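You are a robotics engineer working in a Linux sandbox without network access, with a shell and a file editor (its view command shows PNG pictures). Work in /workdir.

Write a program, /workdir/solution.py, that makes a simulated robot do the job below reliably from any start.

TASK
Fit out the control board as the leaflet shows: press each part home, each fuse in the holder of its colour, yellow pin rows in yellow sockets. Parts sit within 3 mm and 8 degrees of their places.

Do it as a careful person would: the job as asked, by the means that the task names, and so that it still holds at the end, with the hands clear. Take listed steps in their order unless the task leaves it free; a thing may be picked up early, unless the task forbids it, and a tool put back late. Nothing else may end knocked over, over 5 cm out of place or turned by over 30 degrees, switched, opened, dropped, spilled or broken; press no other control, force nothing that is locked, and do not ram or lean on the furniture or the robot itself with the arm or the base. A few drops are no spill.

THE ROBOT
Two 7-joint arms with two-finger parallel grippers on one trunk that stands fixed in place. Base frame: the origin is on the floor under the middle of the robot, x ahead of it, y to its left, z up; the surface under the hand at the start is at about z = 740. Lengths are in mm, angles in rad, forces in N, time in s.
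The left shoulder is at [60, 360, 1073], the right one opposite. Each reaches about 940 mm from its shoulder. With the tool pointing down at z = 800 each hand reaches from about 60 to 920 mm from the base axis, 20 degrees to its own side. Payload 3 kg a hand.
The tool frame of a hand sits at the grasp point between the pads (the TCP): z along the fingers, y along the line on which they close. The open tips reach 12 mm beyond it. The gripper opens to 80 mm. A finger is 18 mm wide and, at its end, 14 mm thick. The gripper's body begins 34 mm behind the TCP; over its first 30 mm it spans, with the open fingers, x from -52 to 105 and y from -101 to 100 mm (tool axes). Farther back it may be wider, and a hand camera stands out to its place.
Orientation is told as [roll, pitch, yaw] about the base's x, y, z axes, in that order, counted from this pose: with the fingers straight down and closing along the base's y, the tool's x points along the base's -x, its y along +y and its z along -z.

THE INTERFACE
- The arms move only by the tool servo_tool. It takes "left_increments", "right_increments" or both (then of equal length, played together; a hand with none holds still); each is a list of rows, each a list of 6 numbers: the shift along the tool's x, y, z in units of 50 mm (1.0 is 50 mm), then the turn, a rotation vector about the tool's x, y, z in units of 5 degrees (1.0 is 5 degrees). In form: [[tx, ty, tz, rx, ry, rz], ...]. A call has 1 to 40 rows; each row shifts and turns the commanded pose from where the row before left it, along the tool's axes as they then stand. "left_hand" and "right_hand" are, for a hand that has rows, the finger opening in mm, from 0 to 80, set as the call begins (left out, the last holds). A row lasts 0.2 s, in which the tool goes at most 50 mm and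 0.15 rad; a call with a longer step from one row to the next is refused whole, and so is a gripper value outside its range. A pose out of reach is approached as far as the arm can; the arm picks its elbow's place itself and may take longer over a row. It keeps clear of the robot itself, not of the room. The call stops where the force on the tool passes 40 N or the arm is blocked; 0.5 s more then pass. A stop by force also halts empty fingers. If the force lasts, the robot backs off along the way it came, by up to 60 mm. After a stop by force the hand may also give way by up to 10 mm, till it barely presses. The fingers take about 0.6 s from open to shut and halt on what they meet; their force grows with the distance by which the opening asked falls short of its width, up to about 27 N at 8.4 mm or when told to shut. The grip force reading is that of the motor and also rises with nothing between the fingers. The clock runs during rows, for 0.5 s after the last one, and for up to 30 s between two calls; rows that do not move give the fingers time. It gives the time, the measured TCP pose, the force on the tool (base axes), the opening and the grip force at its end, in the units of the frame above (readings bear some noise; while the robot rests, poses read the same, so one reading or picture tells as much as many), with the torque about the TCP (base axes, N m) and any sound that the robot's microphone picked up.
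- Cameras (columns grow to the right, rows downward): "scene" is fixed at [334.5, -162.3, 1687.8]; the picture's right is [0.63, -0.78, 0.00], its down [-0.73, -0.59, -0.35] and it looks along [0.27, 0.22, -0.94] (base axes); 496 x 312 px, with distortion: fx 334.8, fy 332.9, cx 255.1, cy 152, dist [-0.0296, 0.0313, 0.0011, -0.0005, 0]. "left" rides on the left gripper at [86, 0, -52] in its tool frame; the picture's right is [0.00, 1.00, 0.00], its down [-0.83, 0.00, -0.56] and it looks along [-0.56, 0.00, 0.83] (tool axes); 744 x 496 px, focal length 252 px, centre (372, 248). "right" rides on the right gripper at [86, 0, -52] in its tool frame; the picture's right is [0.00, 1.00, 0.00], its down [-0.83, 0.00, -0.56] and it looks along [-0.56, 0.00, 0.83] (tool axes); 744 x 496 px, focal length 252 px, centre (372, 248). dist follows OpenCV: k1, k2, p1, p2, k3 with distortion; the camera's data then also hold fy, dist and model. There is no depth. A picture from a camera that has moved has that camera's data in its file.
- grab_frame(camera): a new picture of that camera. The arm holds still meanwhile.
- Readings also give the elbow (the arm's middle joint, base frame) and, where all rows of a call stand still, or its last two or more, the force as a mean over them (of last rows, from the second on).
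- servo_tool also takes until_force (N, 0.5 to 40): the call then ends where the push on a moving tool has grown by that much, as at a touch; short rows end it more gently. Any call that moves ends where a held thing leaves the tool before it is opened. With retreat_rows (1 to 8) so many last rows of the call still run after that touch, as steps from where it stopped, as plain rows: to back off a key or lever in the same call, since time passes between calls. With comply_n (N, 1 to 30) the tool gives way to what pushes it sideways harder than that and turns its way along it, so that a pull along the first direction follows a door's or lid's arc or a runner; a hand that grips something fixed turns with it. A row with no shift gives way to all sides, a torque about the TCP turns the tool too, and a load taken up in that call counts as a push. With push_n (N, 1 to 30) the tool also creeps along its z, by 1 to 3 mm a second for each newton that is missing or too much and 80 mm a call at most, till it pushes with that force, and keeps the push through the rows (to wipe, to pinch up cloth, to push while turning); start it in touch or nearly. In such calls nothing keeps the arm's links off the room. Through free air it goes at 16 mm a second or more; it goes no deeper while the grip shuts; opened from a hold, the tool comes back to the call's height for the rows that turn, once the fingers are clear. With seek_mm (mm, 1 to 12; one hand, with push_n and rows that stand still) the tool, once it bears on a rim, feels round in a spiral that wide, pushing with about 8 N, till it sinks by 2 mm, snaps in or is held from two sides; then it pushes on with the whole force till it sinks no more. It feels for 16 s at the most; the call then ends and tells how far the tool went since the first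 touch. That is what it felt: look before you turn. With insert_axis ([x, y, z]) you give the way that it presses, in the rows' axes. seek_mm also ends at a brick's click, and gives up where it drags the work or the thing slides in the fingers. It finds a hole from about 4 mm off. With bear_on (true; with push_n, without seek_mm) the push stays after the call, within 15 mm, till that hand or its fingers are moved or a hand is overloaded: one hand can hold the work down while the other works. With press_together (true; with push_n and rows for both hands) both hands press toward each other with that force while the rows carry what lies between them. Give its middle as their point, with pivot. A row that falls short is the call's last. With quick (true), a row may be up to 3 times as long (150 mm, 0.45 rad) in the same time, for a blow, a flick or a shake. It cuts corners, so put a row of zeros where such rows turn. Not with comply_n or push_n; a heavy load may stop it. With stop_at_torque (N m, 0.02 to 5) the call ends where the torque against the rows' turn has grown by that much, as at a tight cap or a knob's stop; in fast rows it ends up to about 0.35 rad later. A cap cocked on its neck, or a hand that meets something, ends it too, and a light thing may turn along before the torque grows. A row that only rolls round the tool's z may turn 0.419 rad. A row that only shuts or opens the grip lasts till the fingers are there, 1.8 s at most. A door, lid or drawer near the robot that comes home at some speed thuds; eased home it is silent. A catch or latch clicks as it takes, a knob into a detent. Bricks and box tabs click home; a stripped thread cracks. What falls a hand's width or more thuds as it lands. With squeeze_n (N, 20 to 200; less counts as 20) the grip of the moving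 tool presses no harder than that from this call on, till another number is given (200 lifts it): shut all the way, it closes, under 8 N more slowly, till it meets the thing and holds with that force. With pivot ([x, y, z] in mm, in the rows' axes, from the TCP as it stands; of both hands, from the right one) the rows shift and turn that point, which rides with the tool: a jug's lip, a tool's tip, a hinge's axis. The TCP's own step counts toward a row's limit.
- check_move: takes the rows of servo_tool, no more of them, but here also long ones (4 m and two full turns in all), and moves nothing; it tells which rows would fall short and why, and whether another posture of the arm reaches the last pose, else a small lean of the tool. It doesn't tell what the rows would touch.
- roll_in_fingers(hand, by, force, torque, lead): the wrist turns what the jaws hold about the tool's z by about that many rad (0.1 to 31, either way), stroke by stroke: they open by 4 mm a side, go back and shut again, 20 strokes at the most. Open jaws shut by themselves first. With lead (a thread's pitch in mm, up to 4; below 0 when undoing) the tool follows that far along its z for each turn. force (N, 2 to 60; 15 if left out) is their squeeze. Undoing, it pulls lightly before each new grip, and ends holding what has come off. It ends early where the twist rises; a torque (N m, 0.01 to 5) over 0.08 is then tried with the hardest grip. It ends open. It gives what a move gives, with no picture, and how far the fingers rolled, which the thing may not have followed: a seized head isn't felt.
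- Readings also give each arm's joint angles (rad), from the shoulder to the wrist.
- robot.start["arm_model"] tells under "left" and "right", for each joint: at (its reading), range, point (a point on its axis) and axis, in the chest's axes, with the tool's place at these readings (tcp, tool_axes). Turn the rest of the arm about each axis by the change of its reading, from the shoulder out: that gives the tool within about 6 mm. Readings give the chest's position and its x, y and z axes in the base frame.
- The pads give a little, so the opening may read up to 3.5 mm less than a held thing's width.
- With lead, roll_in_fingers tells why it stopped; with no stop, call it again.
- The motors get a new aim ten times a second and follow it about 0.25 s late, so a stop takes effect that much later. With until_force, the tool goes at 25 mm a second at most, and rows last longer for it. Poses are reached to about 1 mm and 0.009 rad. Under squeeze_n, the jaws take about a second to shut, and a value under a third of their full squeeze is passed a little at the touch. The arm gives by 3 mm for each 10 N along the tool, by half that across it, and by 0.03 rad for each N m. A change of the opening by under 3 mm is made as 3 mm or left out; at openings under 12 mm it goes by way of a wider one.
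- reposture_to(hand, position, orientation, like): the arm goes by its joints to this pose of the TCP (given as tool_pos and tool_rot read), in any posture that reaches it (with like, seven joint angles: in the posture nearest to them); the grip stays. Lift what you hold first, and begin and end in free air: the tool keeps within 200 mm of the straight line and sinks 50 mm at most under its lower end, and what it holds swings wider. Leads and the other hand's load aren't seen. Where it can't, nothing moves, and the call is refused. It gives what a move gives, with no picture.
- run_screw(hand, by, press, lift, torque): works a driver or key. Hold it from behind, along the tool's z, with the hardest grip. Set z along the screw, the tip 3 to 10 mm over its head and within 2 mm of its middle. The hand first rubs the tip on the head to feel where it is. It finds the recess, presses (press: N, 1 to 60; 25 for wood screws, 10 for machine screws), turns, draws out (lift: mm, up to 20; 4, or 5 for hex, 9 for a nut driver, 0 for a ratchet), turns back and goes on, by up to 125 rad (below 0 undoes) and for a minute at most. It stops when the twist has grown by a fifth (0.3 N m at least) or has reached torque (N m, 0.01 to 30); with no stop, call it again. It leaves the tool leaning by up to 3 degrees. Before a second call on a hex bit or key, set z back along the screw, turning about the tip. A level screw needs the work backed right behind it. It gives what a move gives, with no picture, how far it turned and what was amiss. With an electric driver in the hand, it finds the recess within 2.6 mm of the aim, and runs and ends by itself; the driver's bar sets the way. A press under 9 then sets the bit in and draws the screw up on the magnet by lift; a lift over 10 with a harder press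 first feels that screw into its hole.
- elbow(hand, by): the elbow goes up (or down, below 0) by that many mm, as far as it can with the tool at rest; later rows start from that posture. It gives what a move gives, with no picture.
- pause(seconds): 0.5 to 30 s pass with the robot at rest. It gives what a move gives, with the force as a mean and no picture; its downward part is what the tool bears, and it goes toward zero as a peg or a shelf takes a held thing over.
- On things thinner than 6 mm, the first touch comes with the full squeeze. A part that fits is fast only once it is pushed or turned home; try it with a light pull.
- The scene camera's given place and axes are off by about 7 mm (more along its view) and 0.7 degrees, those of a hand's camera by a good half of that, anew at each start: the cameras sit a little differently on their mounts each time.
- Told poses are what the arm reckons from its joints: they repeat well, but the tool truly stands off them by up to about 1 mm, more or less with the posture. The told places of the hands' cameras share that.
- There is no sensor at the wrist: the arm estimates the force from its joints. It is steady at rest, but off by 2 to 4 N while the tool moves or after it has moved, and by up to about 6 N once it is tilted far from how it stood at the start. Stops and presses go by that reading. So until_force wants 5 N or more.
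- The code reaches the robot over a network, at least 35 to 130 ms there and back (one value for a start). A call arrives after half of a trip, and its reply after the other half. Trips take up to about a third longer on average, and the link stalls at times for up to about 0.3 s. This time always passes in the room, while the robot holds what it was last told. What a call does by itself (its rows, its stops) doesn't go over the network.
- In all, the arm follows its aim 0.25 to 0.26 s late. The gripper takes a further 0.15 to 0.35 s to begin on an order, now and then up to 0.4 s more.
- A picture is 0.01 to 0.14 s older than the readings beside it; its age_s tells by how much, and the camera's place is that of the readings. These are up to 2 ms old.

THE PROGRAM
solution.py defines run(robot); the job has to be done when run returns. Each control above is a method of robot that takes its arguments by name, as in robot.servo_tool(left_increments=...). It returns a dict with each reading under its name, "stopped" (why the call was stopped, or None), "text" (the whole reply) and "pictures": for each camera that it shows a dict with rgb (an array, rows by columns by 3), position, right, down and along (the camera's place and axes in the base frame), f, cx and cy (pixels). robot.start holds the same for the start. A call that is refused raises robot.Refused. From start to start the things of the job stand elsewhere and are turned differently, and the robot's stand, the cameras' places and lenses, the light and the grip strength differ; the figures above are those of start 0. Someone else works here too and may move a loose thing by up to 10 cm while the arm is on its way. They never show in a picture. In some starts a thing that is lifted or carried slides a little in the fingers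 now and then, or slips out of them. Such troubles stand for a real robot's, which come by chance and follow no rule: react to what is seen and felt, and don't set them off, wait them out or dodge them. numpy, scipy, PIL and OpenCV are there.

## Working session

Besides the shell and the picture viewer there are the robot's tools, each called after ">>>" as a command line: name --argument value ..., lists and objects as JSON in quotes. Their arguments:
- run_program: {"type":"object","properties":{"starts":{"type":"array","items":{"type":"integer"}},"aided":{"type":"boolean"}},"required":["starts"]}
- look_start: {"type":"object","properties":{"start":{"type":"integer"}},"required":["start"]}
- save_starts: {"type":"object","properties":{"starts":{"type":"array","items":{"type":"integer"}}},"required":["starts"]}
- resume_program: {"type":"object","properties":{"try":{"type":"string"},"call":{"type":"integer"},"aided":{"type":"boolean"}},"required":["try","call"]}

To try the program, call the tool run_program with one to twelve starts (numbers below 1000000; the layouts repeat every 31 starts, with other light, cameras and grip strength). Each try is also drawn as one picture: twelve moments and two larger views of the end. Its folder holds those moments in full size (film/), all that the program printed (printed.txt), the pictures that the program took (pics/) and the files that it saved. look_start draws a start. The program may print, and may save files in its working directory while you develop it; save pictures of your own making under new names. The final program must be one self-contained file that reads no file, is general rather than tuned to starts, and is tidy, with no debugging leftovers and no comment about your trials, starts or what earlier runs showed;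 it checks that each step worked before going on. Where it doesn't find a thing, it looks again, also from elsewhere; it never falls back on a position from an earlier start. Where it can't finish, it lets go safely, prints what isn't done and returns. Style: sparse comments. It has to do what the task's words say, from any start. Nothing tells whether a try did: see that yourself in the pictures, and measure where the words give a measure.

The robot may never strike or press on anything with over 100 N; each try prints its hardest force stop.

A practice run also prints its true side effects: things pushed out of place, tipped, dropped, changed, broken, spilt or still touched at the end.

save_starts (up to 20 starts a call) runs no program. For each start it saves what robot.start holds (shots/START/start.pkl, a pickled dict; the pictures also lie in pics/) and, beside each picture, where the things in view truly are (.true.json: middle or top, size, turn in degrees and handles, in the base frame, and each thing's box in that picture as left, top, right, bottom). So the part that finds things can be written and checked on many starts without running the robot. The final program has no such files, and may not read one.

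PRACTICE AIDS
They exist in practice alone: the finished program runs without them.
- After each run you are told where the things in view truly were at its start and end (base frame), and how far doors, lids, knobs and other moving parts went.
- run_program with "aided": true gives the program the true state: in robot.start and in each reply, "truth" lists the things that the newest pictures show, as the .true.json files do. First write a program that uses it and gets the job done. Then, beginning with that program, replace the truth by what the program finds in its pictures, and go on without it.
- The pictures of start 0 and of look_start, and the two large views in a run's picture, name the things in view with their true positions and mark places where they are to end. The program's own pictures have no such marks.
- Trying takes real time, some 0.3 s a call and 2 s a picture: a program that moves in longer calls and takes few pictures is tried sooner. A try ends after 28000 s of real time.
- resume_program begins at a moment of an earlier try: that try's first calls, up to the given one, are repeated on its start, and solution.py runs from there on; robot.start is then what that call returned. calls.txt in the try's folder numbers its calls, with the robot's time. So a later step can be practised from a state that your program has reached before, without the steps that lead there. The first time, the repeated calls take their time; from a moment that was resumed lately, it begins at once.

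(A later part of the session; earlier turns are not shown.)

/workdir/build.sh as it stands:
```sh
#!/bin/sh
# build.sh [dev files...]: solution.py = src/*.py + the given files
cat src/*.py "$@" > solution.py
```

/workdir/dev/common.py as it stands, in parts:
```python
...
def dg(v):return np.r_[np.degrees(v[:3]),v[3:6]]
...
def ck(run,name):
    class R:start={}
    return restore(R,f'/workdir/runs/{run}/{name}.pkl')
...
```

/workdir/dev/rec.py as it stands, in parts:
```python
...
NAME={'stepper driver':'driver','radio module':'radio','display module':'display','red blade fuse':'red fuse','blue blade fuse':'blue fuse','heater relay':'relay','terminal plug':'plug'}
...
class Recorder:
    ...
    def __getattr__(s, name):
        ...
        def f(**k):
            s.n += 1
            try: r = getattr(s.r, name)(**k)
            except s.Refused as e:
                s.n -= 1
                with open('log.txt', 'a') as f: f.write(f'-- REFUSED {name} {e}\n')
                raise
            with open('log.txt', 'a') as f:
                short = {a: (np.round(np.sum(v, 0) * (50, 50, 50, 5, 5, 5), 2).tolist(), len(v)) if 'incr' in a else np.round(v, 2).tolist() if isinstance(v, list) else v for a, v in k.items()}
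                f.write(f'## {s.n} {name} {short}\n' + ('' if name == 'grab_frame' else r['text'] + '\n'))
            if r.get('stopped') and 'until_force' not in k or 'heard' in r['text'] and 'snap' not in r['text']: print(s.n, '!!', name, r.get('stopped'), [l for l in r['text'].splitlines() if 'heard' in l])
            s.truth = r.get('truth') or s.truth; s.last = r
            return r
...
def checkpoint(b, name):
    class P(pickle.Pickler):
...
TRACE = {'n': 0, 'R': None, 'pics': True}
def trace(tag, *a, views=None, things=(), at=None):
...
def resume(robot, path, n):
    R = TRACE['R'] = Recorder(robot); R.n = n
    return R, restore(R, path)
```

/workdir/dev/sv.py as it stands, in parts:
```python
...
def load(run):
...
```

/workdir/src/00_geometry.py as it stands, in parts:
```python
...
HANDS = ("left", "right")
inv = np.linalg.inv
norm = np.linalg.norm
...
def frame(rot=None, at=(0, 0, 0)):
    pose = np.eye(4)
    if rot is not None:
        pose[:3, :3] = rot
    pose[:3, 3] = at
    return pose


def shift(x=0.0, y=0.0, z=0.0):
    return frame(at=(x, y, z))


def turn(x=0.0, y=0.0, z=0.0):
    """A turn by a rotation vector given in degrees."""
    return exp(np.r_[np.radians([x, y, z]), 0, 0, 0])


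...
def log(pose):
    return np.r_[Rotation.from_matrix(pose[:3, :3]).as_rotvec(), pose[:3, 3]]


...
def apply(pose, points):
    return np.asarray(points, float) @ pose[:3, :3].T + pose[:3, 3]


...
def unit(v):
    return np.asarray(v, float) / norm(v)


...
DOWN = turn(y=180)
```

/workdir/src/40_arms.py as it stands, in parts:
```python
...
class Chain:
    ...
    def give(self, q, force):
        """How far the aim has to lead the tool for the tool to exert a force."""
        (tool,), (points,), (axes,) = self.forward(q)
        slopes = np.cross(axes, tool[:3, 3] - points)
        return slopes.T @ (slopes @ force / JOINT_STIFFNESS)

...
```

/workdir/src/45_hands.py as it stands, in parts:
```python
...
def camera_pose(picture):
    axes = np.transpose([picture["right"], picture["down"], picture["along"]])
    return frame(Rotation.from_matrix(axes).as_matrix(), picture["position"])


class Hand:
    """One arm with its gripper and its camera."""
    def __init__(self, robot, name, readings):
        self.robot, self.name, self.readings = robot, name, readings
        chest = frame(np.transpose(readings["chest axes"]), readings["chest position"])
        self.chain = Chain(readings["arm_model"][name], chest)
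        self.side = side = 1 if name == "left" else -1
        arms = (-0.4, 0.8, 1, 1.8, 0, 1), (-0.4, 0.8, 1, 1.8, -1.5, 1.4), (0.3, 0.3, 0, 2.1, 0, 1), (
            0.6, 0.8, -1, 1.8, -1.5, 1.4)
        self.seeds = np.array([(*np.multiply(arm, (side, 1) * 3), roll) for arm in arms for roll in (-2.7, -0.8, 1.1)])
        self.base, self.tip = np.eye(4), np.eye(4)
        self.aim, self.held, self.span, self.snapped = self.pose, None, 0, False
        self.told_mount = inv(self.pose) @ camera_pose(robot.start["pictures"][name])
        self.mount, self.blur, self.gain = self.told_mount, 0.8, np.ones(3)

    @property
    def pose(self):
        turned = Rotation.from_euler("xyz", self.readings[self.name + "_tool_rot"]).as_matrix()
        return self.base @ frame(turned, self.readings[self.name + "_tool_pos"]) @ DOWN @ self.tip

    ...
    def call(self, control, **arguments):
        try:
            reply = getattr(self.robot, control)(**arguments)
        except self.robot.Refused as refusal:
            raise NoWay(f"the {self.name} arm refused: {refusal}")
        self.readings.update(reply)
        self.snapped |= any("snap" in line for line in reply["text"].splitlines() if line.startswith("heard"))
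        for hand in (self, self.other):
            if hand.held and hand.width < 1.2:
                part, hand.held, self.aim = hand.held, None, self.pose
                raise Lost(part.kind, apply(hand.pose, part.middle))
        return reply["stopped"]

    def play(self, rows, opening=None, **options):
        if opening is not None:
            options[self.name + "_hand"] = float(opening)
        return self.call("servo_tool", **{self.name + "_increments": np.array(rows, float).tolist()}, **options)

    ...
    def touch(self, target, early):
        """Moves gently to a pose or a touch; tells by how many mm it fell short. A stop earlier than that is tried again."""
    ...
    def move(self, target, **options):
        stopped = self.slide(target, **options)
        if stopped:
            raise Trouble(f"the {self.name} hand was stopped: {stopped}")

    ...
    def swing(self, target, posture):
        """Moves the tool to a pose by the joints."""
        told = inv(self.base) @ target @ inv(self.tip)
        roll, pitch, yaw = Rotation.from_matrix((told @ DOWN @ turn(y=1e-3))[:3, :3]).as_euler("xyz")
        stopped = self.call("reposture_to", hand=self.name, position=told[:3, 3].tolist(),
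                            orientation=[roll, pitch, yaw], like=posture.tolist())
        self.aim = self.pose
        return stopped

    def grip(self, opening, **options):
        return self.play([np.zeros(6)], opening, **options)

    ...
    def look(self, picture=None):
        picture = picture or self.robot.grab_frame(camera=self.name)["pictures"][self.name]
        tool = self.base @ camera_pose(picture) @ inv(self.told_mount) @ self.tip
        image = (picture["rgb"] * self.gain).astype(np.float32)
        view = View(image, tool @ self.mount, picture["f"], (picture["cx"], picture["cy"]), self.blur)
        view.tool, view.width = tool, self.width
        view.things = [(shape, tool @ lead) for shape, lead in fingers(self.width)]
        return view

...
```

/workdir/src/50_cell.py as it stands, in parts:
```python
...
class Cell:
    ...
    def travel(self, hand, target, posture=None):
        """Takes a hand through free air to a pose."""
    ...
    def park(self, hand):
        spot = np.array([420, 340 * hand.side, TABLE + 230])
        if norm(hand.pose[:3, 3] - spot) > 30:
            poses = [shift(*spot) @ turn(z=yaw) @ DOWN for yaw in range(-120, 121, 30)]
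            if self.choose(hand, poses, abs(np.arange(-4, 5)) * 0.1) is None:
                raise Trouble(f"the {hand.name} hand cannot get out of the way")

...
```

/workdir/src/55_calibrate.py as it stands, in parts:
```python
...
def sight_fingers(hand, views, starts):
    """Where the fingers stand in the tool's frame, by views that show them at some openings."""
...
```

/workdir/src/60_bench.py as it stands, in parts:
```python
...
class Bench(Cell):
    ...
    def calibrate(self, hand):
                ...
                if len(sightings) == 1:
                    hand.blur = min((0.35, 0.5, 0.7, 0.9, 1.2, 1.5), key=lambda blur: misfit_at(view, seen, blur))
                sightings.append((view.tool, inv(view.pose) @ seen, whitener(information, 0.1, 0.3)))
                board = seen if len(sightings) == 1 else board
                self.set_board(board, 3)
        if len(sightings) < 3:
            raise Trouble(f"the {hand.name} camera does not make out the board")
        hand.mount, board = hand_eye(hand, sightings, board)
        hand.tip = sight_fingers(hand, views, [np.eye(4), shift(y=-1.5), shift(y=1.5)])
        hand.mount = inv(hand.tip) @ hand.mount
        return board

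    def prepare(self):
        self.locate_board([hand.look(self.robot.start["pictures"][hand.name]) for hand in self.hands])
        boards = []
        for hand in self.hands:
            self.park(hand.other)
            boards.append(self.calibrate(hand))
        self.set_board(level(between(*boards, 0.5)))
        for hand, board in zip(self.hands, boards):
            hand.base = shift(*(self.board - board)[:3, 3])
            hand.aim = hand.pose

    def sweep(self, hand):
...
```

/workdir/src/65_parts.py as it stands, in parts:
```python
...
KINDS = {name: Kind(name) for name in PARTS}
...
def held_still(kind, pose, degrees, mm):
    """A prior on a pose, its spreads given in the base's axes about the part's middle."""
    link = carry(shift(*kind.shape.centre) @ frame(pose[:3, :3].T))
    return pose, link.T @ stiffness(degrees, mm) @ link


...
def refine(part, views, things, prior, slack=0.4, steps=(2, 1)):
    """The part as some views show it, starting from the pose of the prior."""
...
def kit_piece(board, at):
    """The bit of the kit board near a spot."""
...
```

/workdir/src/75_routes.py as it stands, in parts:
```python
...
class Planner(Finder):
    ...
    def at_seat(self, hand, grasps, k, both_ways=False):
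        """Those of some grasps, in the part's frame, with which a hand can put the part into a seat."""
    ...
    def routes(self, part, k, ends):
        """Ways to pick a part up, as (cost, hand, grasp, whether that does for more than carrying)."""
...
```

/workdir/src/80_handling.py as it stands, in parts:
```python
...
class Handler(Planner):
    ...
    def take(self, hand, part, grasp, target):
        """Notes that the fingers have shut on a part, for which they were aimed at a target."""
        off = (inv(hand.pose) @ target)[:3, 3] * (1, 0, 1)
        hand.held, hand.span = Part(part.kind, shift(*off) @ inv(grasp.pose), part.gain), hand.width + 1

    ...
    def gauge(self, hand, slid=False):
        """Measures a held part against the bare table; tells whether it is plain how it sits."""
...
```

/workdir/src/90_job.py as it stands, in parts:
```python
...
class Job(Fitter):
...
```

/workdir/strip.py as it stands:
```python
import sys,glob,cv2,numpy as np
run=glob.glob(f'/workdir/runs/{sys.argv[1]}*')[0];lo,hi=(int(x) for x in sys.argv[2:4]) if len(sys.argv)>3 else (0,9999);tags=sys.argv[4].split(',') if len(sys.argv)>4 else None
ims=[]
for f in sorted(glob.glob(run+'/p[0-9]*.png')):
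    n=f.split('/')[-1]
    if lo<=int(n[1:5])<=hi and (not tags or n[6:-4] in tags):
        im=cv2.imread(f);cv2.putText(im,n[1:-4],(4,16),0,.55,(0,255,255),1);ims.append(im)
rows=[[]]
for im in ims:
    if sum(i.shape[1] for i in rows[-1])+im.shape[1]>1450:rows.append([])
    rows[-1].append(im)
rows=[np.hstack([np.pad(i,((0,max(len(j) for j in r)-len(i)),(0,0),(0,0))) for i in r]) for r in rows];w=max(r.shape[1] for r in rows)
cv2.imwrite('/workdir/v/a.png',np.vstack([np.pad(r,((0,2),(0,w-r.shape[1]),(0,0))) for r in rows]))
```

```bash
cd /workdir
cat > dev/t_err.py <<'E'
import sys;exec(open('/workdir/dev/common.py').read())
run=glob.glob(f'/workdir/runs/{sys.argv[1]}*')[0]
for f in sorted(glob.glob(run+'/v0*.pkl')):
    d=pickle.load(open(f,'rb'));n,tag=f.split('/v')[-1][:-4].split('_')
    if tag not in sys.argv[2].split(',') or not d['truth'] or int(n)>int(sys.argv[3]):continue
    v=d['views'][-1];c=apply(d['poses'][0],KINDS[d['kind'][0]].shape.centre)-d['off']
    print(n,tag,d['kind'][0],'true-model in tool',(d['truth']['centre']-c)@v['tool'][:3,:3],'model in tool',apply(inv(v['tool']),c+d['off']),'tool z',v['tool'][:3,2],'tilt',d['truth']['tilt'],round(np.degrees(np.arccos(d['poses'][0][2,2].clip(-1,1))),1))
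E
python3 dev/t_err.py 026 hover,prior,gauge,spot 470; grep -E " down " runs/026_start2/printed.txt | head -6
```

```text
0168 hover driver true-model in tool [1.03 0.03 0.27] model in tool [-6.78 -1.8  39.55] tool z [-0. -0. -1.] tilt 105 105.7
0175 gauge driver true-model in tool [ 0.81 -0.73 -1.24] model in tool [-6.62  0.02  6.08] tool z [-0.  0. -1.] tilt 104 108.0
0175 prior driver true-model in tool [ 1.87 -0.71 -0.39] model in tool [-7.68 -0.    5.23] tool z [-0.  0. -1.] tilt 104 105.0
0182 spot driver true-model in tool [ 0.5   0.4  -0.83] model in tool [-6.81 -1.41 49.36] tool z [ 0.18  0.97 -0.17] tilt 74 77.4
0192 gauge driver true-model in tool [ 2.56  0.04 -1.23] model in tool [-6.94  0.28 19.22] tool z [ 0.  0. -1.] tilt 15 19.0
0192 prior driver true-model in tool [-0.71  0.33 -0.42] model in tool [-3.67 -0.   18.4 ] tool z [ 0.  0. -1.] tilt 15 15.1
0214 hover driver true-model in tool [-0.01  0.61  0.16] model in tool [-5.37 -1.09 39.08] tool z [-0. -0. -1.] tilt 105 105.3
0221 gauge driver true-model in tool [ 2.32  0.56 -0.82] model in tool [-7.29  0.    6.49] tool z [-0.  0. -1.] tilt 105 103.4
0221 prior driver true-model in tool [3.34 0.56 0.49] model in tool [-8.31  0.    5.19] tool z [-0.  0. -1.] tilt 105 104.9
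0228 spot driver true-model in tool [ 2.32 -0.33 -1.74] model in tool [-5.1   0.85 52.71] tool z [-0.36  0.78 -0.51] tilt 52 51.2
0236 gauge driver true-model in tool [ 2.98 -0.28 -2.24] model in tool [-5.54  0.04 17.94] tool z [-0.  0. -1.] tilt 15 13.5
0236 prior driver true-model in tool [ 2.02 -0.24 -1.72] model in tool [-4.58  0.   17.42] tool z [-0.  0. -1.] tilt 15 15.0
0266 hover driver true-model in tool [ 0.97 -0.36  0.15] model in tool [ 1.77  1.03 39.38] tool z [ 0.  0. -1.] tilt 105 107.0
0277 hover driver true-model in tool [-0.68  0.68 -0.05] model in tool [-2.12 -2.06 43.07] tool z [ 0.12 -0.48 -0.87] tilt 105 104.9
0283 gauge driver true-model in tool [ 2.8  -1.08 -1.84] model in tool [-4.35  0.08 11.08] tool z [ 0. -0. -1.] tilt 135 135.6
0283 prior driver true-model in tool [ 2.61 -0.99  0.13] model in tool [-4.16  0.    9.11] tool z [ 0. -0. -1.] tilt 135 135.0
0291 spot driver true-model in tool [ 0.29 -0.22 -1.09] model in tool [-0.42 -0.17 49.72] tool z [-0.3   0.93 -0.24] tilt 75 75.2
0299 gauge driver true-model in tool [ 2.15  0.28 -1.04] model in tool [-1.06 -0.07 15.38] tool z [-0. -0. -1.] tilt 0 0.3
0299 prior driver true-model in tool [ 0.6   0.22 -0.45] model in tool [ 0.49 -0.   14.79] tool z [-0. -0. -1.] tilt 0 0.1
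0355 hover driver true-model in tool [-0.35  0.17  0.17] model in tool [-4.01 -1.47 49.85] tool z [-0.  0. -1.] tilt 105 105.7
0361 gauge driver true-model in tool [ 1.66  0.47 -1.08] model in tool [-4.46  0.03 18.7 ] tool z [-0. -0. -1.] tilt 104 103.4
0361 prior driver true-model in tool [3.14 0.5  0.18] model in tool [-5.94  0.   17.44] tool z [-0. -0. -1.] tilt 104 104.9
0368 spot driver true-model in tool [ 1.65 -0.   -1.24] model in tool [ 0.21  1.37 53.88] tool z [-0.23  0.79 -0.57] tilt 56 55.3
0376 gauge driver true-model in tool [ 1.86 -0.47 -2.08] model in tool [-0.36  0.17 20.08] tool z [ 0.  0. -1.] tilt 2 1.4
0376 prior driver true-model in tool [ 1.29 -0.3  -1.68] model in tool [ 0.21  0.   19.68] tool z [ 0.  0. -1.] tilt 2 0.2
0454 hover radio true-model in tool [-1.98 -7.42 -0.64] model in tool [ 4.79 -0.35 50.22] tool z [-0. -0. -1.] tilt 0 1.2
0462 hover radio true-model in tool [-1.12  0.27 -0.49] model in tool [ 3.88 -0.7  50.09] tool z [-0.  0. -1.] tilt 0 1.7
0469 gauge radio true-model in tool [-0.09 -0.75 -0.58] model in tool [ 3.14 -0.13 18.45] tool z [-0.  0. -1.] tilt 2 2.3
0469 prior radio true-model in tool [-0.92 -0.87 -0.04] model in tool [ 3.96 -0.   17.91] tool z [-0.  0. -1.] tilt 2 0.2
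170 down [ 0.08  0.05 -0.08 -0.42  0.25  1.67] 2.5 [-0.1  1.2  0.9]
216 down [ 0.19 -0.03  0.23  0.36 -0.33  1.81] 2.5 [0.4 0.6 3.2]
279 down [-0.13  0.03  0.09  0.28 -0.23  0.84] 2.5 [-2.2  0.8  0.1]
357 down [-0.18 -0.08 -0.12  0.12 -0.21 -0.75] 0.0 [-0.8  1.4  2.6]
464 down [ 0.16 -0.06 -0.16 -0.06  0.15  0.09] 0.0 [-1.3  1.8  0.5]
540 down [ 0.06  0.04 -0.16 -0.1  -0.04  0.33] 0.0 [1.2 0.9 0.1]
```

```bash
cd /workdir && cat > dev/x9.py <<'E'
def run(robot):
    R,b=resume(robot,'/workdir/runs/025_start2/ck164.pkl',164);TRACE['off']=off=np.array([-.65,-.26,-.14])
    k=0;kind=KINDS['driver']
    ends = {hand: b.at_seat(hand, kind.grasps, k, True) for hand in b.hands}
    part=min(b.loose,key=lambda p:norm(p.middle-(648,220,761)))
    cost,hand,grasp,_=b.routes(part,k,ends)[0];print(grasp.pose,grasp.width,grasp.play)
    hand.grip(grasp.width+2*grasp.play);b.travel(hand,part.pose@grasp.pose@shift(z=-32))
    view,things=hand.look(),b.things(part)+kit_piece(b.board,part.middle)
    seen = refine(part, [view], things, held_still(kind, part.pose, (1, 1, 4), (2.5, 2.5, 0.3)), 0)
    trace('a',views=[view],things=[(kind.shape,seen.pose)])
    target=seen.pose@grasp.pose;b.loose.remove(part)
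    hand.move(target@shift(z=-26));hand.touch(target,3)
    trace('b',hand.force,views=[hand.look()],things=[(kind.shape,seen.pose)])
    hand.grip(0);trace('c',hand.force,hand.width,views=[hand.look()],things=[(kind.shape,seen.pose)])
    b.take(hand,part,grasp,target)
    def g(tag):v=hand.look();trace(tag,hand.force,views=[v],things=[(kind.shape,v.tool@hand.held.pose)]);print(R.truth and [t['centre'] for t in R.truth if t['name'] in NAME and norm(t['centre']-hand.pose[:3,3])<30],apply(v.tool,hand.held.middle)-off)
    hand.move(shift(z=5)@hand.pose);g('d')
    hand.move(shift(z=40)@hand.pose);g('e')
    b.gauge(hand)
E
./build.sh dev/rec.py dev/x9.py
```

```text
(no output)
```

>>> resume_program --try "025_start2" --call 164 --aided true

```text
start 2: the program ran to its end; ended at 318 s after 16 calls; force stops 0; side effects: cb driver3 is still touched; picture: runs/027_start2/film.png
truly, at the start (base frame, mm): stepper driver middle [744.0, 181.0, 761.0], turned -77.0 degrees; stepper driver middle [760.0, 137.0, 761.0], turned 153.0 degrees; stepper driver middle [648.0, 220.0, 761.0], turned 157.0 degrees; stepper driver middle [678.0, 329.0, 747.0], turned -97.0 degrees; radio module middle [754.0, 43.0, 761.0], turned 103.0 degrees; display module middle [763.0, 251.0, 754.0], turned 8.0 degrees; red blade fuse middle [791.0, 89.0, 742.0], turned 74.0 degrees; blue blade fuse middle [653.0, -194.0, 756.0], turned 152.0 degrees; heater relay middle [725.0, -274.0, 748.0], turned -66.0 degrees; terminal plug middle [694.0, -269.0, 752.0], turned -17.0 degrees; terminal plug middle [673.0, -305.0, 746.0], turned -37.0 degrees; terminal plug middle [748.0, -231.0, 760.0], turned 66.0 degrees; teal t-shirt middle [642.0, -483.0, 784.0],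 its own corners (two of the hem, then the upper outer ends) [[650.0, -577.0, 743.0], [623.0, -473.0, 742.0], [771.0, -564.0, 752.0], [583.0, -552.0, 741.0]], the middle of its top edge [675.0, -373.0, 745.0], 12% lying open; control board middle [655.0, 10.0, 765.0], turned -90.0 degrees; control kit board middle [655.0, 10.0, 753.0], turned -90.0 degrees
truly, at the end (base frame, mm): stepper driver middle [744.0, 181.0, 761.0], turned -77.0 degrees; stepper driver middle [760.0, 137.0, 761.0], turned 153.0 degrees; stepper driver middle [559.0, -37.0, 810.0], turned 149.0 degrees; stepper driver middle [678.0, 329.0, 747.0], turned -97.0 degrees; radio module middle [754.0, 43.0, 761.0], turned 103.0 degrees; display module middle [763.0, 251.0, 754.0], turned 8.0 degrees; red blade fuse middle [791.0, 89.0, 742.0], turned 74.0 degrees; blue blade fuse middle [653.0, -194.0, 756.0], turned 152.0 degrees; heater relay middle [725.0, -274.0, 748.0], turned -66.0 degrees; terminal plug middle [694.0, -269.0, 752.0], turned -17.0 degrees; terminal plug middle [673.0, -305.0, 746.0], turned -37.0 degrees; terminal plug middle [748.0, -231.0, 760.0], turned 66.0 degrees; control board middle [655.0, 10.0, 765.0], turned -90.0 degrees; control kit board middle [655.0, 10.0, 753.0], turned -90.0 degrees; teal t-shirt middle [642.0, -483.0, 784.0], its own corners (two of the hem, then the upper outer ends) [[650.0, -577.0, 743.0], [623.0, -473.0, 742.0], [771.0, -564.0, 752.0], [583.0, -552.0, 741.0]], the middle of its top edge [675.0, -373.0, 745.0], 12% lying open; controller leaflet middle [937.0, 78.0, 873.0], turned -90.0 degrees
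[[-0.26 -0.   -0.97 14.87]
 [ 0.   -1.   -0.   -0.  ]
 [-0.97 -0.    0.26 -5.08]
 [ 0.    0.    0.    1.  ]] 20.32 5.0
168 a | true [ 0.1  0.8 -0.3] -0.5
171 b [-1.4  1.7  1.3] | true [ 0.   0.8 -0.3] -0.5
173 c [-1.5  1.8  1.2] 19.7 | true [ 0.   0.8 -0.3] -0.5
175 d [-1.9  1.1  0. ] | true [-2.5 -0.  -1.8] -0.4
[[648.0, 220.0, 767.0]] [645.2  221.14 766.94]
177 e [-1.1  0.4 -0.2] | true [-2.3 -0.3 -1.9] -0.4
[[648.0, 221.0, 807.0]] [645.13 221.89 807.14]
180 loose 0.98 0.94
180 prior | true [-1.9  0.8 -2. ] -0.8
180 gauge left [ 1.31 -0.06  1.63] [ 0.04 -0.78 -0.31] 0.94 | true [-1.8  0.8 -0.1] -0.1
```

```bash
cd /workdir && python3 strip.py 027
```

```text
(no output)
```

View /workdir/v/a.png

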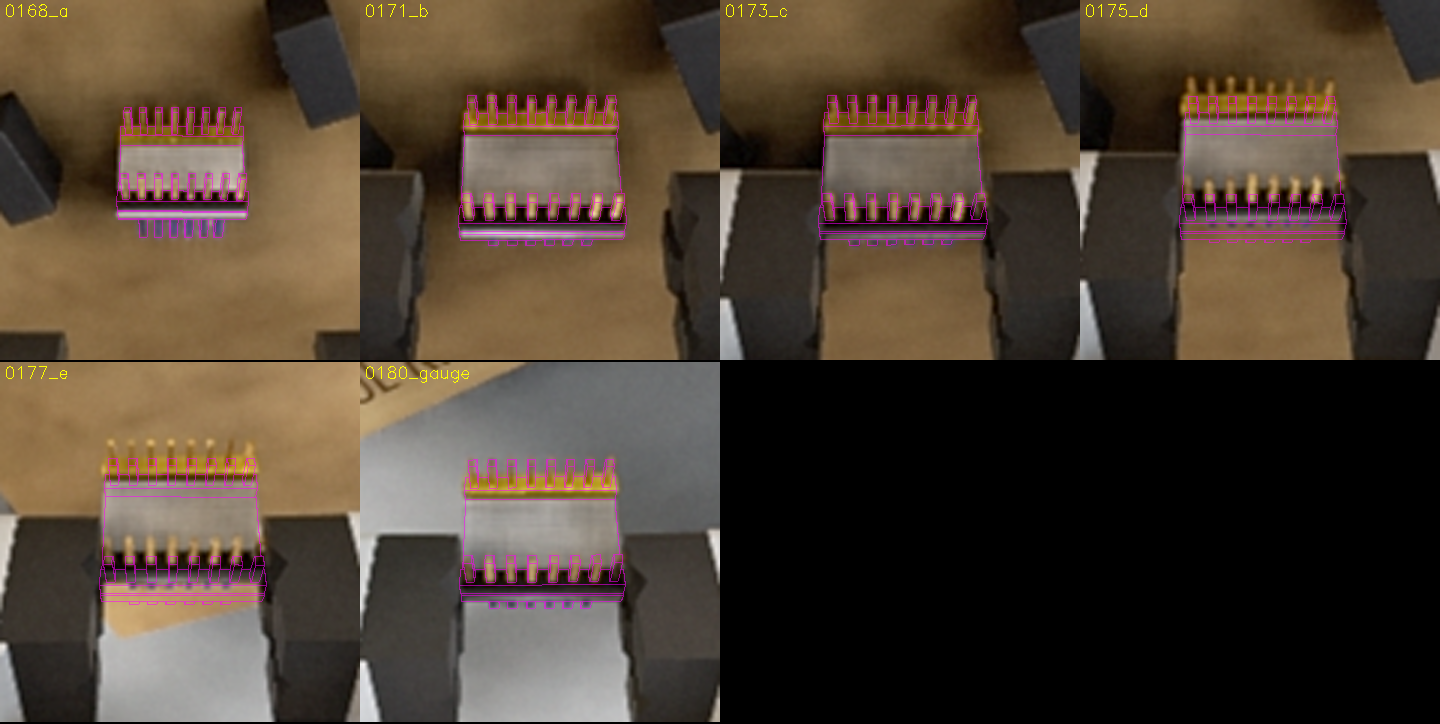

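```bash
cd /workdir && python3 - <<'E'
exec(open('dev/common.py').read())
for n in ('0168_a','0171_b','0173_c','0175_d'):
    d=pickle.load(open(f'runs/027_start2/v{n}.pkl','rb'));v=d['views'][0]
    print(n,v['tool'][:3,3],dg(log(inv(v['tool'])@d['poses'][0])),np.linalg.svd(d['poses'][0][:3,:3])[1])
b=ck('025_start2','ck164');h=b.hands[0];print(h.base[:3,3],h.tip[:3,3],h.told_mount[:3,3],h.mount[:3,3])
E
grep -E "^##|left_tool_pos" runs/027_start2/log.txt | sed -n 5,22p | cut -c1-150
```

```text
0168_a [649.82 218.88 810.51] [ 108.81    0.54 -143.19    2.18   -0.72   48.05] [1. 1. 1.]
0171_b [650.16 218.93 778.92] [-109.42   -0.06  142.8     1.73   -0.45   16.48] [1. 1. 1.]
0173_c [650.06 219.01 778.91] [-109.42   -0.08  142.79    1.85   -0.42   16.47] [1. 1. 1.]
0175_d [650.08 218.59 784.17] [ 109.58   -0.   -142.8    -1.18   -0.     16.  ] [1. 1. 1.]
[1.19 0.33 0.15] [1.73 0.2  0.21] [ 88.   -0.1 -52.5] [ 80.7   -2.75 -46.27]
## 167 reposture_to {'hand': 'left', 'position': [650.07, 218.47, 810.17], 'orientation': [0.0, 0.0, 2.75], 'like': [-0.76, 1.08, 1.11, 1.89, -1.18, 1
left_tool_pos: [649.9, 218.8, 810.3]
## 168 grab_frame {'camera': 'left'}
## 169 servo_tool {'left_increments': ([0.01, -0.07, 6.11, 0.15, 0.38, 0.33], 1)}
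left_tool_pos: [650.1, 218.5, 803.7]
## 170 servo_tool {'left_increments': ([-0.12, -0.09, 25.83, 0.01, -0.05, 0.11], 1), 'until_force': 6.0}
left_tool_pos: [650.3, 218.7, 778.6]
## 171 grab_frame {'camera': 'left'}
## 172 servo_tool {'left_increments': ([0.0, 0.0, 0.0, 0.0, 0.0, 0.0], 1), 'left_hand': 0.0}
left_tool_pos: [650.3, 218.8, 778.5]
## 173 grab_frame {'camera': 'left'}
## 174 servo_tool {'left_increments': ([0.13, -0.05, -5.21, -0.02, 0.09, 0.08], 1)}
left_tool_pos: [650.3, 218.7, 783.9]
## 175 grab_frame {'camera': 'left'}
## 176 servo_tool {'left_increments': ([0.47, 0.06, -40.26, 0.0, 0.0, -0.0], 2)}
left_tool_pos: [650.4, 219.2, 824.0]
## 177 grab_frame {'camera': 'left'}
## 178 reposture_to {'hand': 'right', 'position': [420.13, -340.41, 970.39], 'orientation': [0.0, 0.0, 0.0], 'like': [-0.62, -0.54, 0.72, 2.77, 0.47, 
```

```bash
cd /workdir && cat > dev/t_mount.py <<'E'
exec(open('/workdir/dev/common.py').read())
run=glob.glob(f'/workdir/runs/{sys.argv[1]}*')[0]
R={};shots=[]
for blk in open(run+'/log.txt').read().split('## ')[1:]:
    L=blk.splitlines()
    if 'grab_frame' in L[0]:
        h='left' if 'left' in L[0] else 'right';shots.append((h,R.get(h+'_tool_pos'),R.get(h+'_tool_rot')))
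    for l in L[1:]:
        if '_tool_' in l:k,v=l.split(': ');R[k]=np.array(eval(v))
fs=sorted(glob.glob(run+'/pics/*.json'));print(len(fs),len(shots))
for hand in HANDS:
    A=[];y=[];rot=[];P=[]
    for f,(h,p,r) in zip(fs[::-1],shots[::-1]):
        if h!=hand or p is None:continue
        assert h in f
        T=frame(Rotation.from_euler('xyz',r).as_matrix(),p)@DOWN;C=camera_pose(json.load(open(f)))
        A.append(np.c_[T[:3,:3],np.eye(3)]);y.append(C[:3,3]-p);rot.append(inv(T)@C);P.append(p)
    A=np.array(A);y=np.array(y)
    for n in (3,6):
        x=np.linalg.lstsq(A[...,:n].reshape(-1,n),y.ravel(),rcond=None)[0];print(hand,len(y),x,'rms',(A[...,:n]@x-y).std(0),abs(A[...,:n]@x-y).max(0))
    print('rot sd',np.std([dg(log(inv(rot[0])@m))[:3] for m in rot],0))
E
python3 dev/t_mount.py 025; cat runs/025_start2/pics/406_left.json
```

```text
103 100
left 51 [ 86.83   0.22 -52.51] rms [0.4  0.43 0.26] [2.23 1.14 0.81]
left 51 [ 86.37  -0.01 -52.11  -1.31  -0.12   0.52] rms [0.27 0.25 0.24] [0.68 0.63 0.86]
rot sd [0.08 0.08 0.09]
right 49 [ 85.69   0.28 -51.93] rms [0.43 0.47 0.28] [1.81 1.54 0.98]
right 49 [ 86.4    0.01 -52.3    1.07   0.47  -0.53] rms [0.26 0.2  0.22] [1.22 0.46 0.51]
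rot sd [0.08 0.07 0.09]
{"position": [554.0, -39.3, 839.1], "right": [-0.4917, -0.8708, -0.0009], "down": [-0.72, 0.4058, 0.563], "along": [-0.4899, 0.2774, -0.8265], "f": 252.5, "cx": 372.0, "cy": 248.0, "age_s": 0.101}
```

```bash
cd /workdir
python3 - <<'E'
s=open('src/45_hands.py').read()
s=s.replace('''        self.told_mount = inv(self.pose) @ camera_pose(robot.start["pictures"][name])
        self.mount, self.blur, self.gain = self.told_mount, 0.8, np.ones(3)
''','''        self.mount = inv(self.pose) @ camera_pose(robot.start["pictures"][name])
        self.blur, self.gain = 0.8, np.ones(3)
''')
s=s.replace('''        picture = picture or self.robot.grab_frame(camera=self.name)["pictures"][self.name]
        tool = self.base @ camera_pose(picture) @ inv(self.told_mount) @ self.tip
''','''        if picture is None:
            self.call("grab_frame", camera=self.name)
            picture = self.readings.pop("pictures")[self.name]
        tool = self.pose
''')
s=s.replace('return reply["stopped"]','return reply.get("stopped")')
open('src/45_hands.py','w').write(s)
s=open('dev/rec.py').read()
s=s.replace("('' if name == 'grab_frame' else r['text'] + '\\n')","r['text'] + '\\n'")
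open('dev/rec.py','w').write(s)
E
cat > dev/x9.py <<'E'
def run(robot):
    R=TRACE['R']=Recorder(robot);b=Job(R);b.prepare();checkpoint(b,f'ck{R.n}')
    print(R.n,list(R.last)[:6],b.board[:3,3])
    for h in b.hands:print(h.base[:3,3],h.tip[:3,3],h.mount[:3,3],h.blur)
E
./build.sh dev/rec.py dev/x9.py
```

```text
(no output)
```

>>> run_program --starts '[2]' --aided true

```text
start 2: the program ran to its end; ended at 62 s after 44 calls; force stops 0; side effects: none; picture: runs/028_start2/film.png
truly, at the start (base frame, mm): stepper driver middle [744.0, 181.0, 761.0], turned -77.0 degrees; stepper driver middle [760.0, 137.0, 761.0], turned 153.0 degrees; stepper driver middle [648.0, 220.0, 761.0], turned 157.0 degrees; stepper driver middle [678.0, 329.0, 747.0], turned -97.0 degrees; radio module middle [754.0, 43.0, 761.0], turned 103.0 degrees; display module middle [763.0, 251.0, 754.0], turned 8.0 degrees; red blade fuse middle [791.0, 89.0, 742.0], turned 74.0 degrees; blue blade fuse middle [653.0, -194.0, 756.0], turned 152.0 degrees; heater relay middle [725.0, -274.0, 748.0], turned -66.0 degrees; terminal plug middle [694.0, -269.0, 752.0], turned -17.0 degrees; terminal plug middle [673.0, -305.0, 746.0], turned -37.0 degrees; terminal plug middle [748.0, -231.0, 760.0], turned 66.0 degrees; teal t-shirt middle [642.0, -483.0, 784.0], its own corners (two of the hem, then the upper outer ends) [[650.0, -577.0, 743.0], [623.0, -473.0, 742.0], [771.0, -564.0, 752.0], [583.0, -552.0, 741.0]], the middle of its top edge [675.0, -373.0, 745.0], 12% lying open; control board middle [655.0, 10.0, 765.0], turned -90.0 degrees; control kit board middle [655.0, 10.0, 753.0], turned -90.0 degrees
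truly, at the end (base frame, mm): stepper driver middle [744.0, 181.0, 761.0], turned -77.0 degrees; stepper driver middle [760.0, 137.0, 761.0], turned 153.0 degrees; stepper driver middle [648.0, 220.0, 761.0], turned 157.0 degrees; stepper driver middle [678.0, 329.0, 747.0], turned -97.0 degrees; radio module middle [754.0, 43.0, 761.0], turned 103.0 degrees; display module middle [763.0, 251.0, 754.0], turned 8.0 degrees; red blade fuse middle [791.0, 89.0, 742.0], turned 74.0 degrees; blue blade fuse middle [653.0, -194.0, 756.0], turned 152.0 degrees; heater relay middle [725.0, -274.0, 748.0], turned -66.0 degrees; terminal plug middle [694.0, -269.0, 752.0], turned -17.0 degrees; terminal plug middle [673.0, -305.0, 746.0], turned -37.0 degrees; terminal plug middle [748.0, -231.0, 760.0], turned 66.0 degrees; control board middle [655.0, 10.0, 765.0], turned -90.0 degrees; control kit board middle [655.0, 10.0, 753.0], turned -90.0 degrees; controller leaflet middle [937.0, 78.0, 873.0], turned -90.0 degrees
44 ['stopped', 'text', 'taken', 'truth', 'pictures'] [654.62   9.57 766.52]
[-0.02  0.06  0.18] [ 0.12  0.14 -0.27] [ 80.74  -2.8  -46.16] 0.5
[ 0.02 -0.06 -0.18] [-0.05  0.19 -0.4 ] [ 83.81   1.43 -46.37] 0.9
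```

```bash
cd /workdir && grep -m1 -A12 grab_frame runs/028_start2/log.txt | cut -c1-200
```

```text
## 4 grab_frame {'camera': 'left'}
taken
## 5 servo_tool {'left_increments': ([0.0, 0.0, 0.0, 0.0, 0.0, 0.0], 1), 'left_hand': 14.0}
t: 7.6
left_tool_pos: [433.1, 149.0, 860.2]
left_tool_rot: [-0.002, 0.51, -0.003]
left_contact_force: [-2.2, 1.0, 1.6]
left_mean force: [-2.11, 0.89, 1.61]
left_torque: [-0.02, -0.53, -0.02]
left_gripper_width: 13.9
left_grasp_force: 0.1
left_joint angles: [0.225, 0.265, 0.213, 2.299, 0.18, 1.054, 0.312]
left_elbow: [212.9, 307.0, 1357.2]
```

```bash
cd /workdir && cat > dev/t_mount.py <<'E'
exec(open('/workdir/dev/common.py').read())
run=glob.glob(f'/workdir/runs/{sys.argv[1]}*')[0]
R={};shots=[];last=None;settle={'reposture_to':[],'servo_tool':[]}
for blk in open(run+'/log.txt').read().split('## ')[1:]:
    L=blk.splitlines();old=dict(R)
    for l in L[1:]:
        if '_tool_' in l:k,v=l.split(': ');R[k]=np.array(eval(v))
    h='left' if "'left" in L[0] else 'right'
    if 'grab_frame' in L[0]:shots.append((h,R.get(h+'_tool_pos'),R.get(h+'_tool_rot'),last));continue
    if last and last[0]!=h:settle[last[1]].append(R[last[0]+'_tool_pos']-old[last[0]+'_tool_pos'])
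    last=(h,L[0].split()[1])
for k,v in settle.items():print('settle after',k,len(v),np.std(v,0),abs(np.array(v)).max(0))
fs=sorted(glob.glob(run+'/pics/*.json'));print(len(fs),len(shots))
for hand in HANDS:
    A=[];y=[];rot=[];P=[];ls=[]
    for f,(h,p,r,l) in zip(fs[::-1],shots[::-1]):
        if h!=hand or p is None:continue
        T=frame(Rotation.from_euler('xyz',r).as_matrix(),p)@DOWN;C=camera_pose(json.load(open(f)))
        A.append(np.c_[T[:3,:3],np.eye(3)]);y.append(C[:3,3]-p);rot.append(inv(T)@C);P.append(p);ls.append(l[1])
    A=np.array(A);y=np.array(y);ls=np.array(ls)
    x=np.linalg.lstsq(A.reshape(-1,6),y.ravel(),rcond=None)[0];print(hand,len(y),x,[(l,(A@x-y)[ls==l].std(0)) for l in set(ls)])
E
python3 dev/t_mount.py 025
```

```text
settle after reposture_to 24 [0.18 0.33 0.26] [0.4 1.  0.9]
settle after servo_tool 1 [0. 0. 0.] [0.1 0.  0. ]
103 100
left 51 [ 86.37  -0.01 -52.11  -1.31  -0.12   0.52] [('reposture_to', array([0.26, 0.24, 0.24])), ('servo_tool', array([0.15, 0.38, 0.03]))]
right 49 [ 86.4    0.01 -52.3    1.07   0.47  -0.53] [('reposture_to', array([0.26, 0.2 , 0.22])), ('servo_tool', array([0.06, 0.02, 0.06]))]
```

```bash
cd /workdir && python3 - <<'E'
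s=open('src/45_hands.py').read()
s=s.replace('''        self.base, self.tip = np.eye(4), np.eye(4)
''','')
s=s.replace('return self.base @ frame(turned, self.readings[self.name + "_tool_pos"]) @ DOWN @ self.tip','return frame(turned, self.readings[self.name + "_tool_pos"]) @ DOWN')
s=s.replace('''        told = inv(self.base) @ target @ inv(self.tip)
''','').replace("(told @ DOWN","(target @ DOWN").replace("position=told[","position=target[")
s=s.replace('''            self.call("grab_frame", camera=self.name)
            picture = self.readings.pop("pictures")[self.name]
''','''            self.call("pause", seconds=0.5)
            picture = self.robot.grab_frame(camera=self.name)["pictures"][self.name]
''').replace('return reply.get("stopped")','return reply["stopped"]')
open('src/45_hands.py','w').write(s)
s=open('src/60_bench.py').read()
s=s.replace('''        hand.tip = sight_fingers(hand, views, [np.eye(4), shift(y=-1.5), shift(y=1.5)])
        hand.mount = inv(hand.tip) @ hand.mount
''','')
s=s.replace('''        for hand, board in zip(self.hands, boards):
            hand.base = shift(*(self.board - board)[:3, 3])
            hand.aim = hand.pose
''','')
open('src/60_bench.py','w').write(s)
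E
cat > dev/x9.py <<'E'
def run(robot):
    R,b=resume(robot,'/workdir/runs/028_start2/ck44.pkl',44)
    for hand,at in ((b.hands[1],(745,-60)),(b.hands[0],(570,60))):
        b.park(hand.other);hand.grip(0);P=shift(*at,754+12.5)@turn(z=20*hand.side)@DOWN
        b.travel(hand,shift(z=40)@P);g=hand.chain.give(hand.joints,(0,0,-10));print(hand.name,'give',g)
        out=-g*(1,1,0);out/=norm(out)
        for slope,opt in ((0,{}),(.15,{}),(.3,{}),(0,{'comply_n':2}),(.15,{'comply_n':2})):
            hand.move(shift(z=4)@P);f0=hand.force;hand.touch(shift(z=-4)@P,7);p=hand.pose;f1=hand.force
            way=unit(-out*slope-(0,0,1))
            try:hand.play([np.zeros(6)]*6,push_n=30,insert_axis=(way@p[:3,:3]).tolist(),**opt)
            except NoWay as e:print(e);continue
            d=(hand.pose-p)[:3,3];f=hand.force;q=hand.pose;hand.call('pause',seconds=.5);hand.aim=hand.pose
            print(slope,opt,'z',round(p[2,3]-766.5,2),'f0',f0,'f1',f1,'drift',d,round(d@out,2),'F',f,round(f@out,1),'rot',dg(log(inv(p)@q))[:3],'after',(hand.pose-p)[:3,3],hand.force)
        hand.move(shift(z=40)@P)
E
./build.sh dev/rec.py dev/x9.py
```

```text
(no output)
```

>>> resume_program --try "028_start2" --call 44 --aided true

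```text
start 2: the program crashed; ended at 111 s after 39 calls; force stops 1, the hardest at 40 N; side effects: cb board is still touched; picture: runs/029_start2/film.png
truly, at the start (base frame, mm): stepper driver middle [744.0, 181.0, 761.0], turned -77.0 degrees; stepper driver middle [760.0, 137.0, 761.0], turned 153.0 degrees; stepper driver middle [648.0, 220.0, 761.0], turned 157.0 degrees; stepper driver middle [678.0, 329.0, 747.0], turned -97.0 degrees; radio module middle [754.0, 43.0, 761.0], turned 103.0 degrees; display module middle [763.0, 251.0, 754.0], turned 8.0 degrees; red blade fuse middle [791.0, 89.0, 742.0], turned 74.0 degrees; blue blade fuse middle [653.0, -194.0, 756.0], turned 152.0 degrees; heater relay middle [725.0, -274.0, 748.0], turned -66.0 degrees; terminal plug middle [694.0, -269.0, 752.0], turned -17.0 degrees; terminal plug middle [673.0, -305.0, 746.0], turned -37.0 degrees; terminal plug middle [748.0, -231.0, 760.0], turned 66.0 degrees; teal t-shirt middle [642.0, -483.0, 784.0], its own corners (two of the hem, then the upper outer ends) [[650.0, -577.0, 743.0], [623.0, -473.0, 742.0], [771.0, -564.0, 752.0], [583.0, -552.0, 741.0]], the middle of its top edge [675.0, -373.0, 745.0], 12% lying open; control board middle [655.0, 10.0, 765.0], turned -90.0 degrees; control kit board middle [655.0, 10.0, 753.0], turned -90.0 degrees
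truly, at the end (base frame, mm): stepper driver middle [744.0, 181.0, 761.0], turned -77.0 degrees; stepper driver middle [761.0, 138.0, 761.0], turned 153.0 degrees; stepper driver middle [648.0, 220.0, 761.0], turned 157.0 degrees; stepper driver middle [678.0, 329.0, 747.0], turned -97.0 degrees; radio module middle [754.0, 43.0, 761.0], turned 103.0 degrees; display module middle [763.0, 251.0, 754.0], turned 8.0 degrees; red blade fuse middle [791.0, 89.0, 742.0], turned 74.0 degrees; blue blade fuse middle [654.0, -194.0, 756.0], turned 152.0 degrees; heater relay middle [725.0, -274.0, 748.0], turned -66.0 degrees; terminal plug middle [694.0, -269.0, 752.0], turned -17.0 degrees; terminal plug middle [673.0, -305.0, 746.0], turned -37.0 degrees; terminal plug middle [748.0, -231.0, 760.0], turned 66.0 degrees; control board middle [655.0, 10.0, 765.0], turned -90.0 degrees; control kit board middle [655.0, 10.0, 753.0], turned -90.0 degrees; teal t-shirt middle [642.0, -483.0, 784.0], its own corners (two of the hem, then the upper outer ends) [[650.0, -577.0, 743.0], [623.0, -473.0, 742.0], [771.0, -564.0, 752.0], [583.0, -552.0, 741.0]], the middle of its top edge [675.0, -373.0, 745.0], 12% lying open; controller leaflet middle [937.0, 78.0, 873.0], turned -90.0 degrees
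right give [-1.18 -0.49 -2.5 ]
0 {} z -0.2 f0 [ 0.2  0.3 -0.9] f1 [0.4 0.1 0. ] drift [0.6 0.4 0.2] 0.71 F [-13.1  -5.5  30.6] -14.2 rot [-0.    0.17 -0.11] after [0.6 0.5 0.2] [-13.4  -5.5  30.5]
0.15 {} z 0.0 f0 [-4.3 -1.6 21.7] f1 [-1.6  0.3  5.2] drift [0. 0. 0.] 0.0 F [-5.5 -0.4 31.9] -5.2 rot [-0.17 -0.23 -0.  ] after [0. 0. 0.] [-5.4 -0.3 31.9]
0.3 {} z 0.0 f0 [-2.5 -0.7 22.4] f1 [ 0.3 -0.7  3.8] drift [-0.1  0.   0.1] -0.09 F [ 2.   0.1 30.6] 1.9 rot [-0.34 -0.34  0.06] after [-0.1  0.   0.1] [ 2.1  0.3 30.3]
0 {'comply_n': 2} z 0.0 f0 [ 3.8  1.1 25.6] f1 [ 0.  -1.5  6.6] drift [0.1 0.  0. ] 0.09 F [-1.4 -2.2 28.9] -2.1 rot [0.06 0.11 0.11] after [0.1 0.  0. ] [-1.3 -2.  29. ]
0.15 {'comply_n': 2} z 0.0 f0 [ 4.8  1.9 20.5] f1 [1.9 0.1 2.6] drift [0. 0. 0.] 0.0 F [ 2.4  0.5 29.2] 2.4 rot [-0.  0. -0.] after [0. 0. 0.] [ 2.2 -0.1 29.7]
left give [-1.04  0.6  -1.62]
0 {} z -0.2 f0 [0.  0.6 1. ] f1 [0.3 0.3 0.7] drift [0. 0. 0.] 0.0 F [-10.9   7.4  29.9] -13.1 rot [0. 0. 0.] after [0. 0. 0.] [-10.9   7.5  29.8]
0.15 {} z -0.2 f0 [-7.9  7.1 23.2] f1 [-1.1  1.4  3.6] drift [0. 0. 0.] 0.0 F [-6.7  5.8 31.2] -8.7 rot [ 0.06 -0.11  0.  ] after [0. 0. 0.] [-6.6  5.9 31.3]
0.3 {} z -0.4 f0 [-3.6  3.9 23. ] f1 [-0.2  1.1  2.8] drift [-0.1  0.1  0. ] -0.14 F [ 2.7  1.8 31.9] 1.4 rot [ 0.29 -0.4   0.  ] after [-0.1  0.1  0. ] [ 2.8  1.7 31.8]
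83 !! servo_tool stopped in row 1 (left hand): the force on the tool passed its limit at 40 N (the readings are from after the stop); the commanded pose is now the measured one []
Traceback (most recent call last):
  File "solution.py", line 2267, in run
    hand.move(shift(z=4)@P);f0=hand.force;hand.touch(shift(z=-4)@P,7);p=hand.pose;f1=hand.force
    ~~~~~~~~~^^^^^^^^^^^^^^
  File "solution.py", line 849, in move
    raise Trouble(f"the {self.name} hand was stopped: {stopped}")
<run_path>.Trouble: the left hand was stopped: stopped in row 1 (left hand): the force on the tool passed its limit at 40 N (the readings are from after the stop); the commanded pose is now the measured one
```

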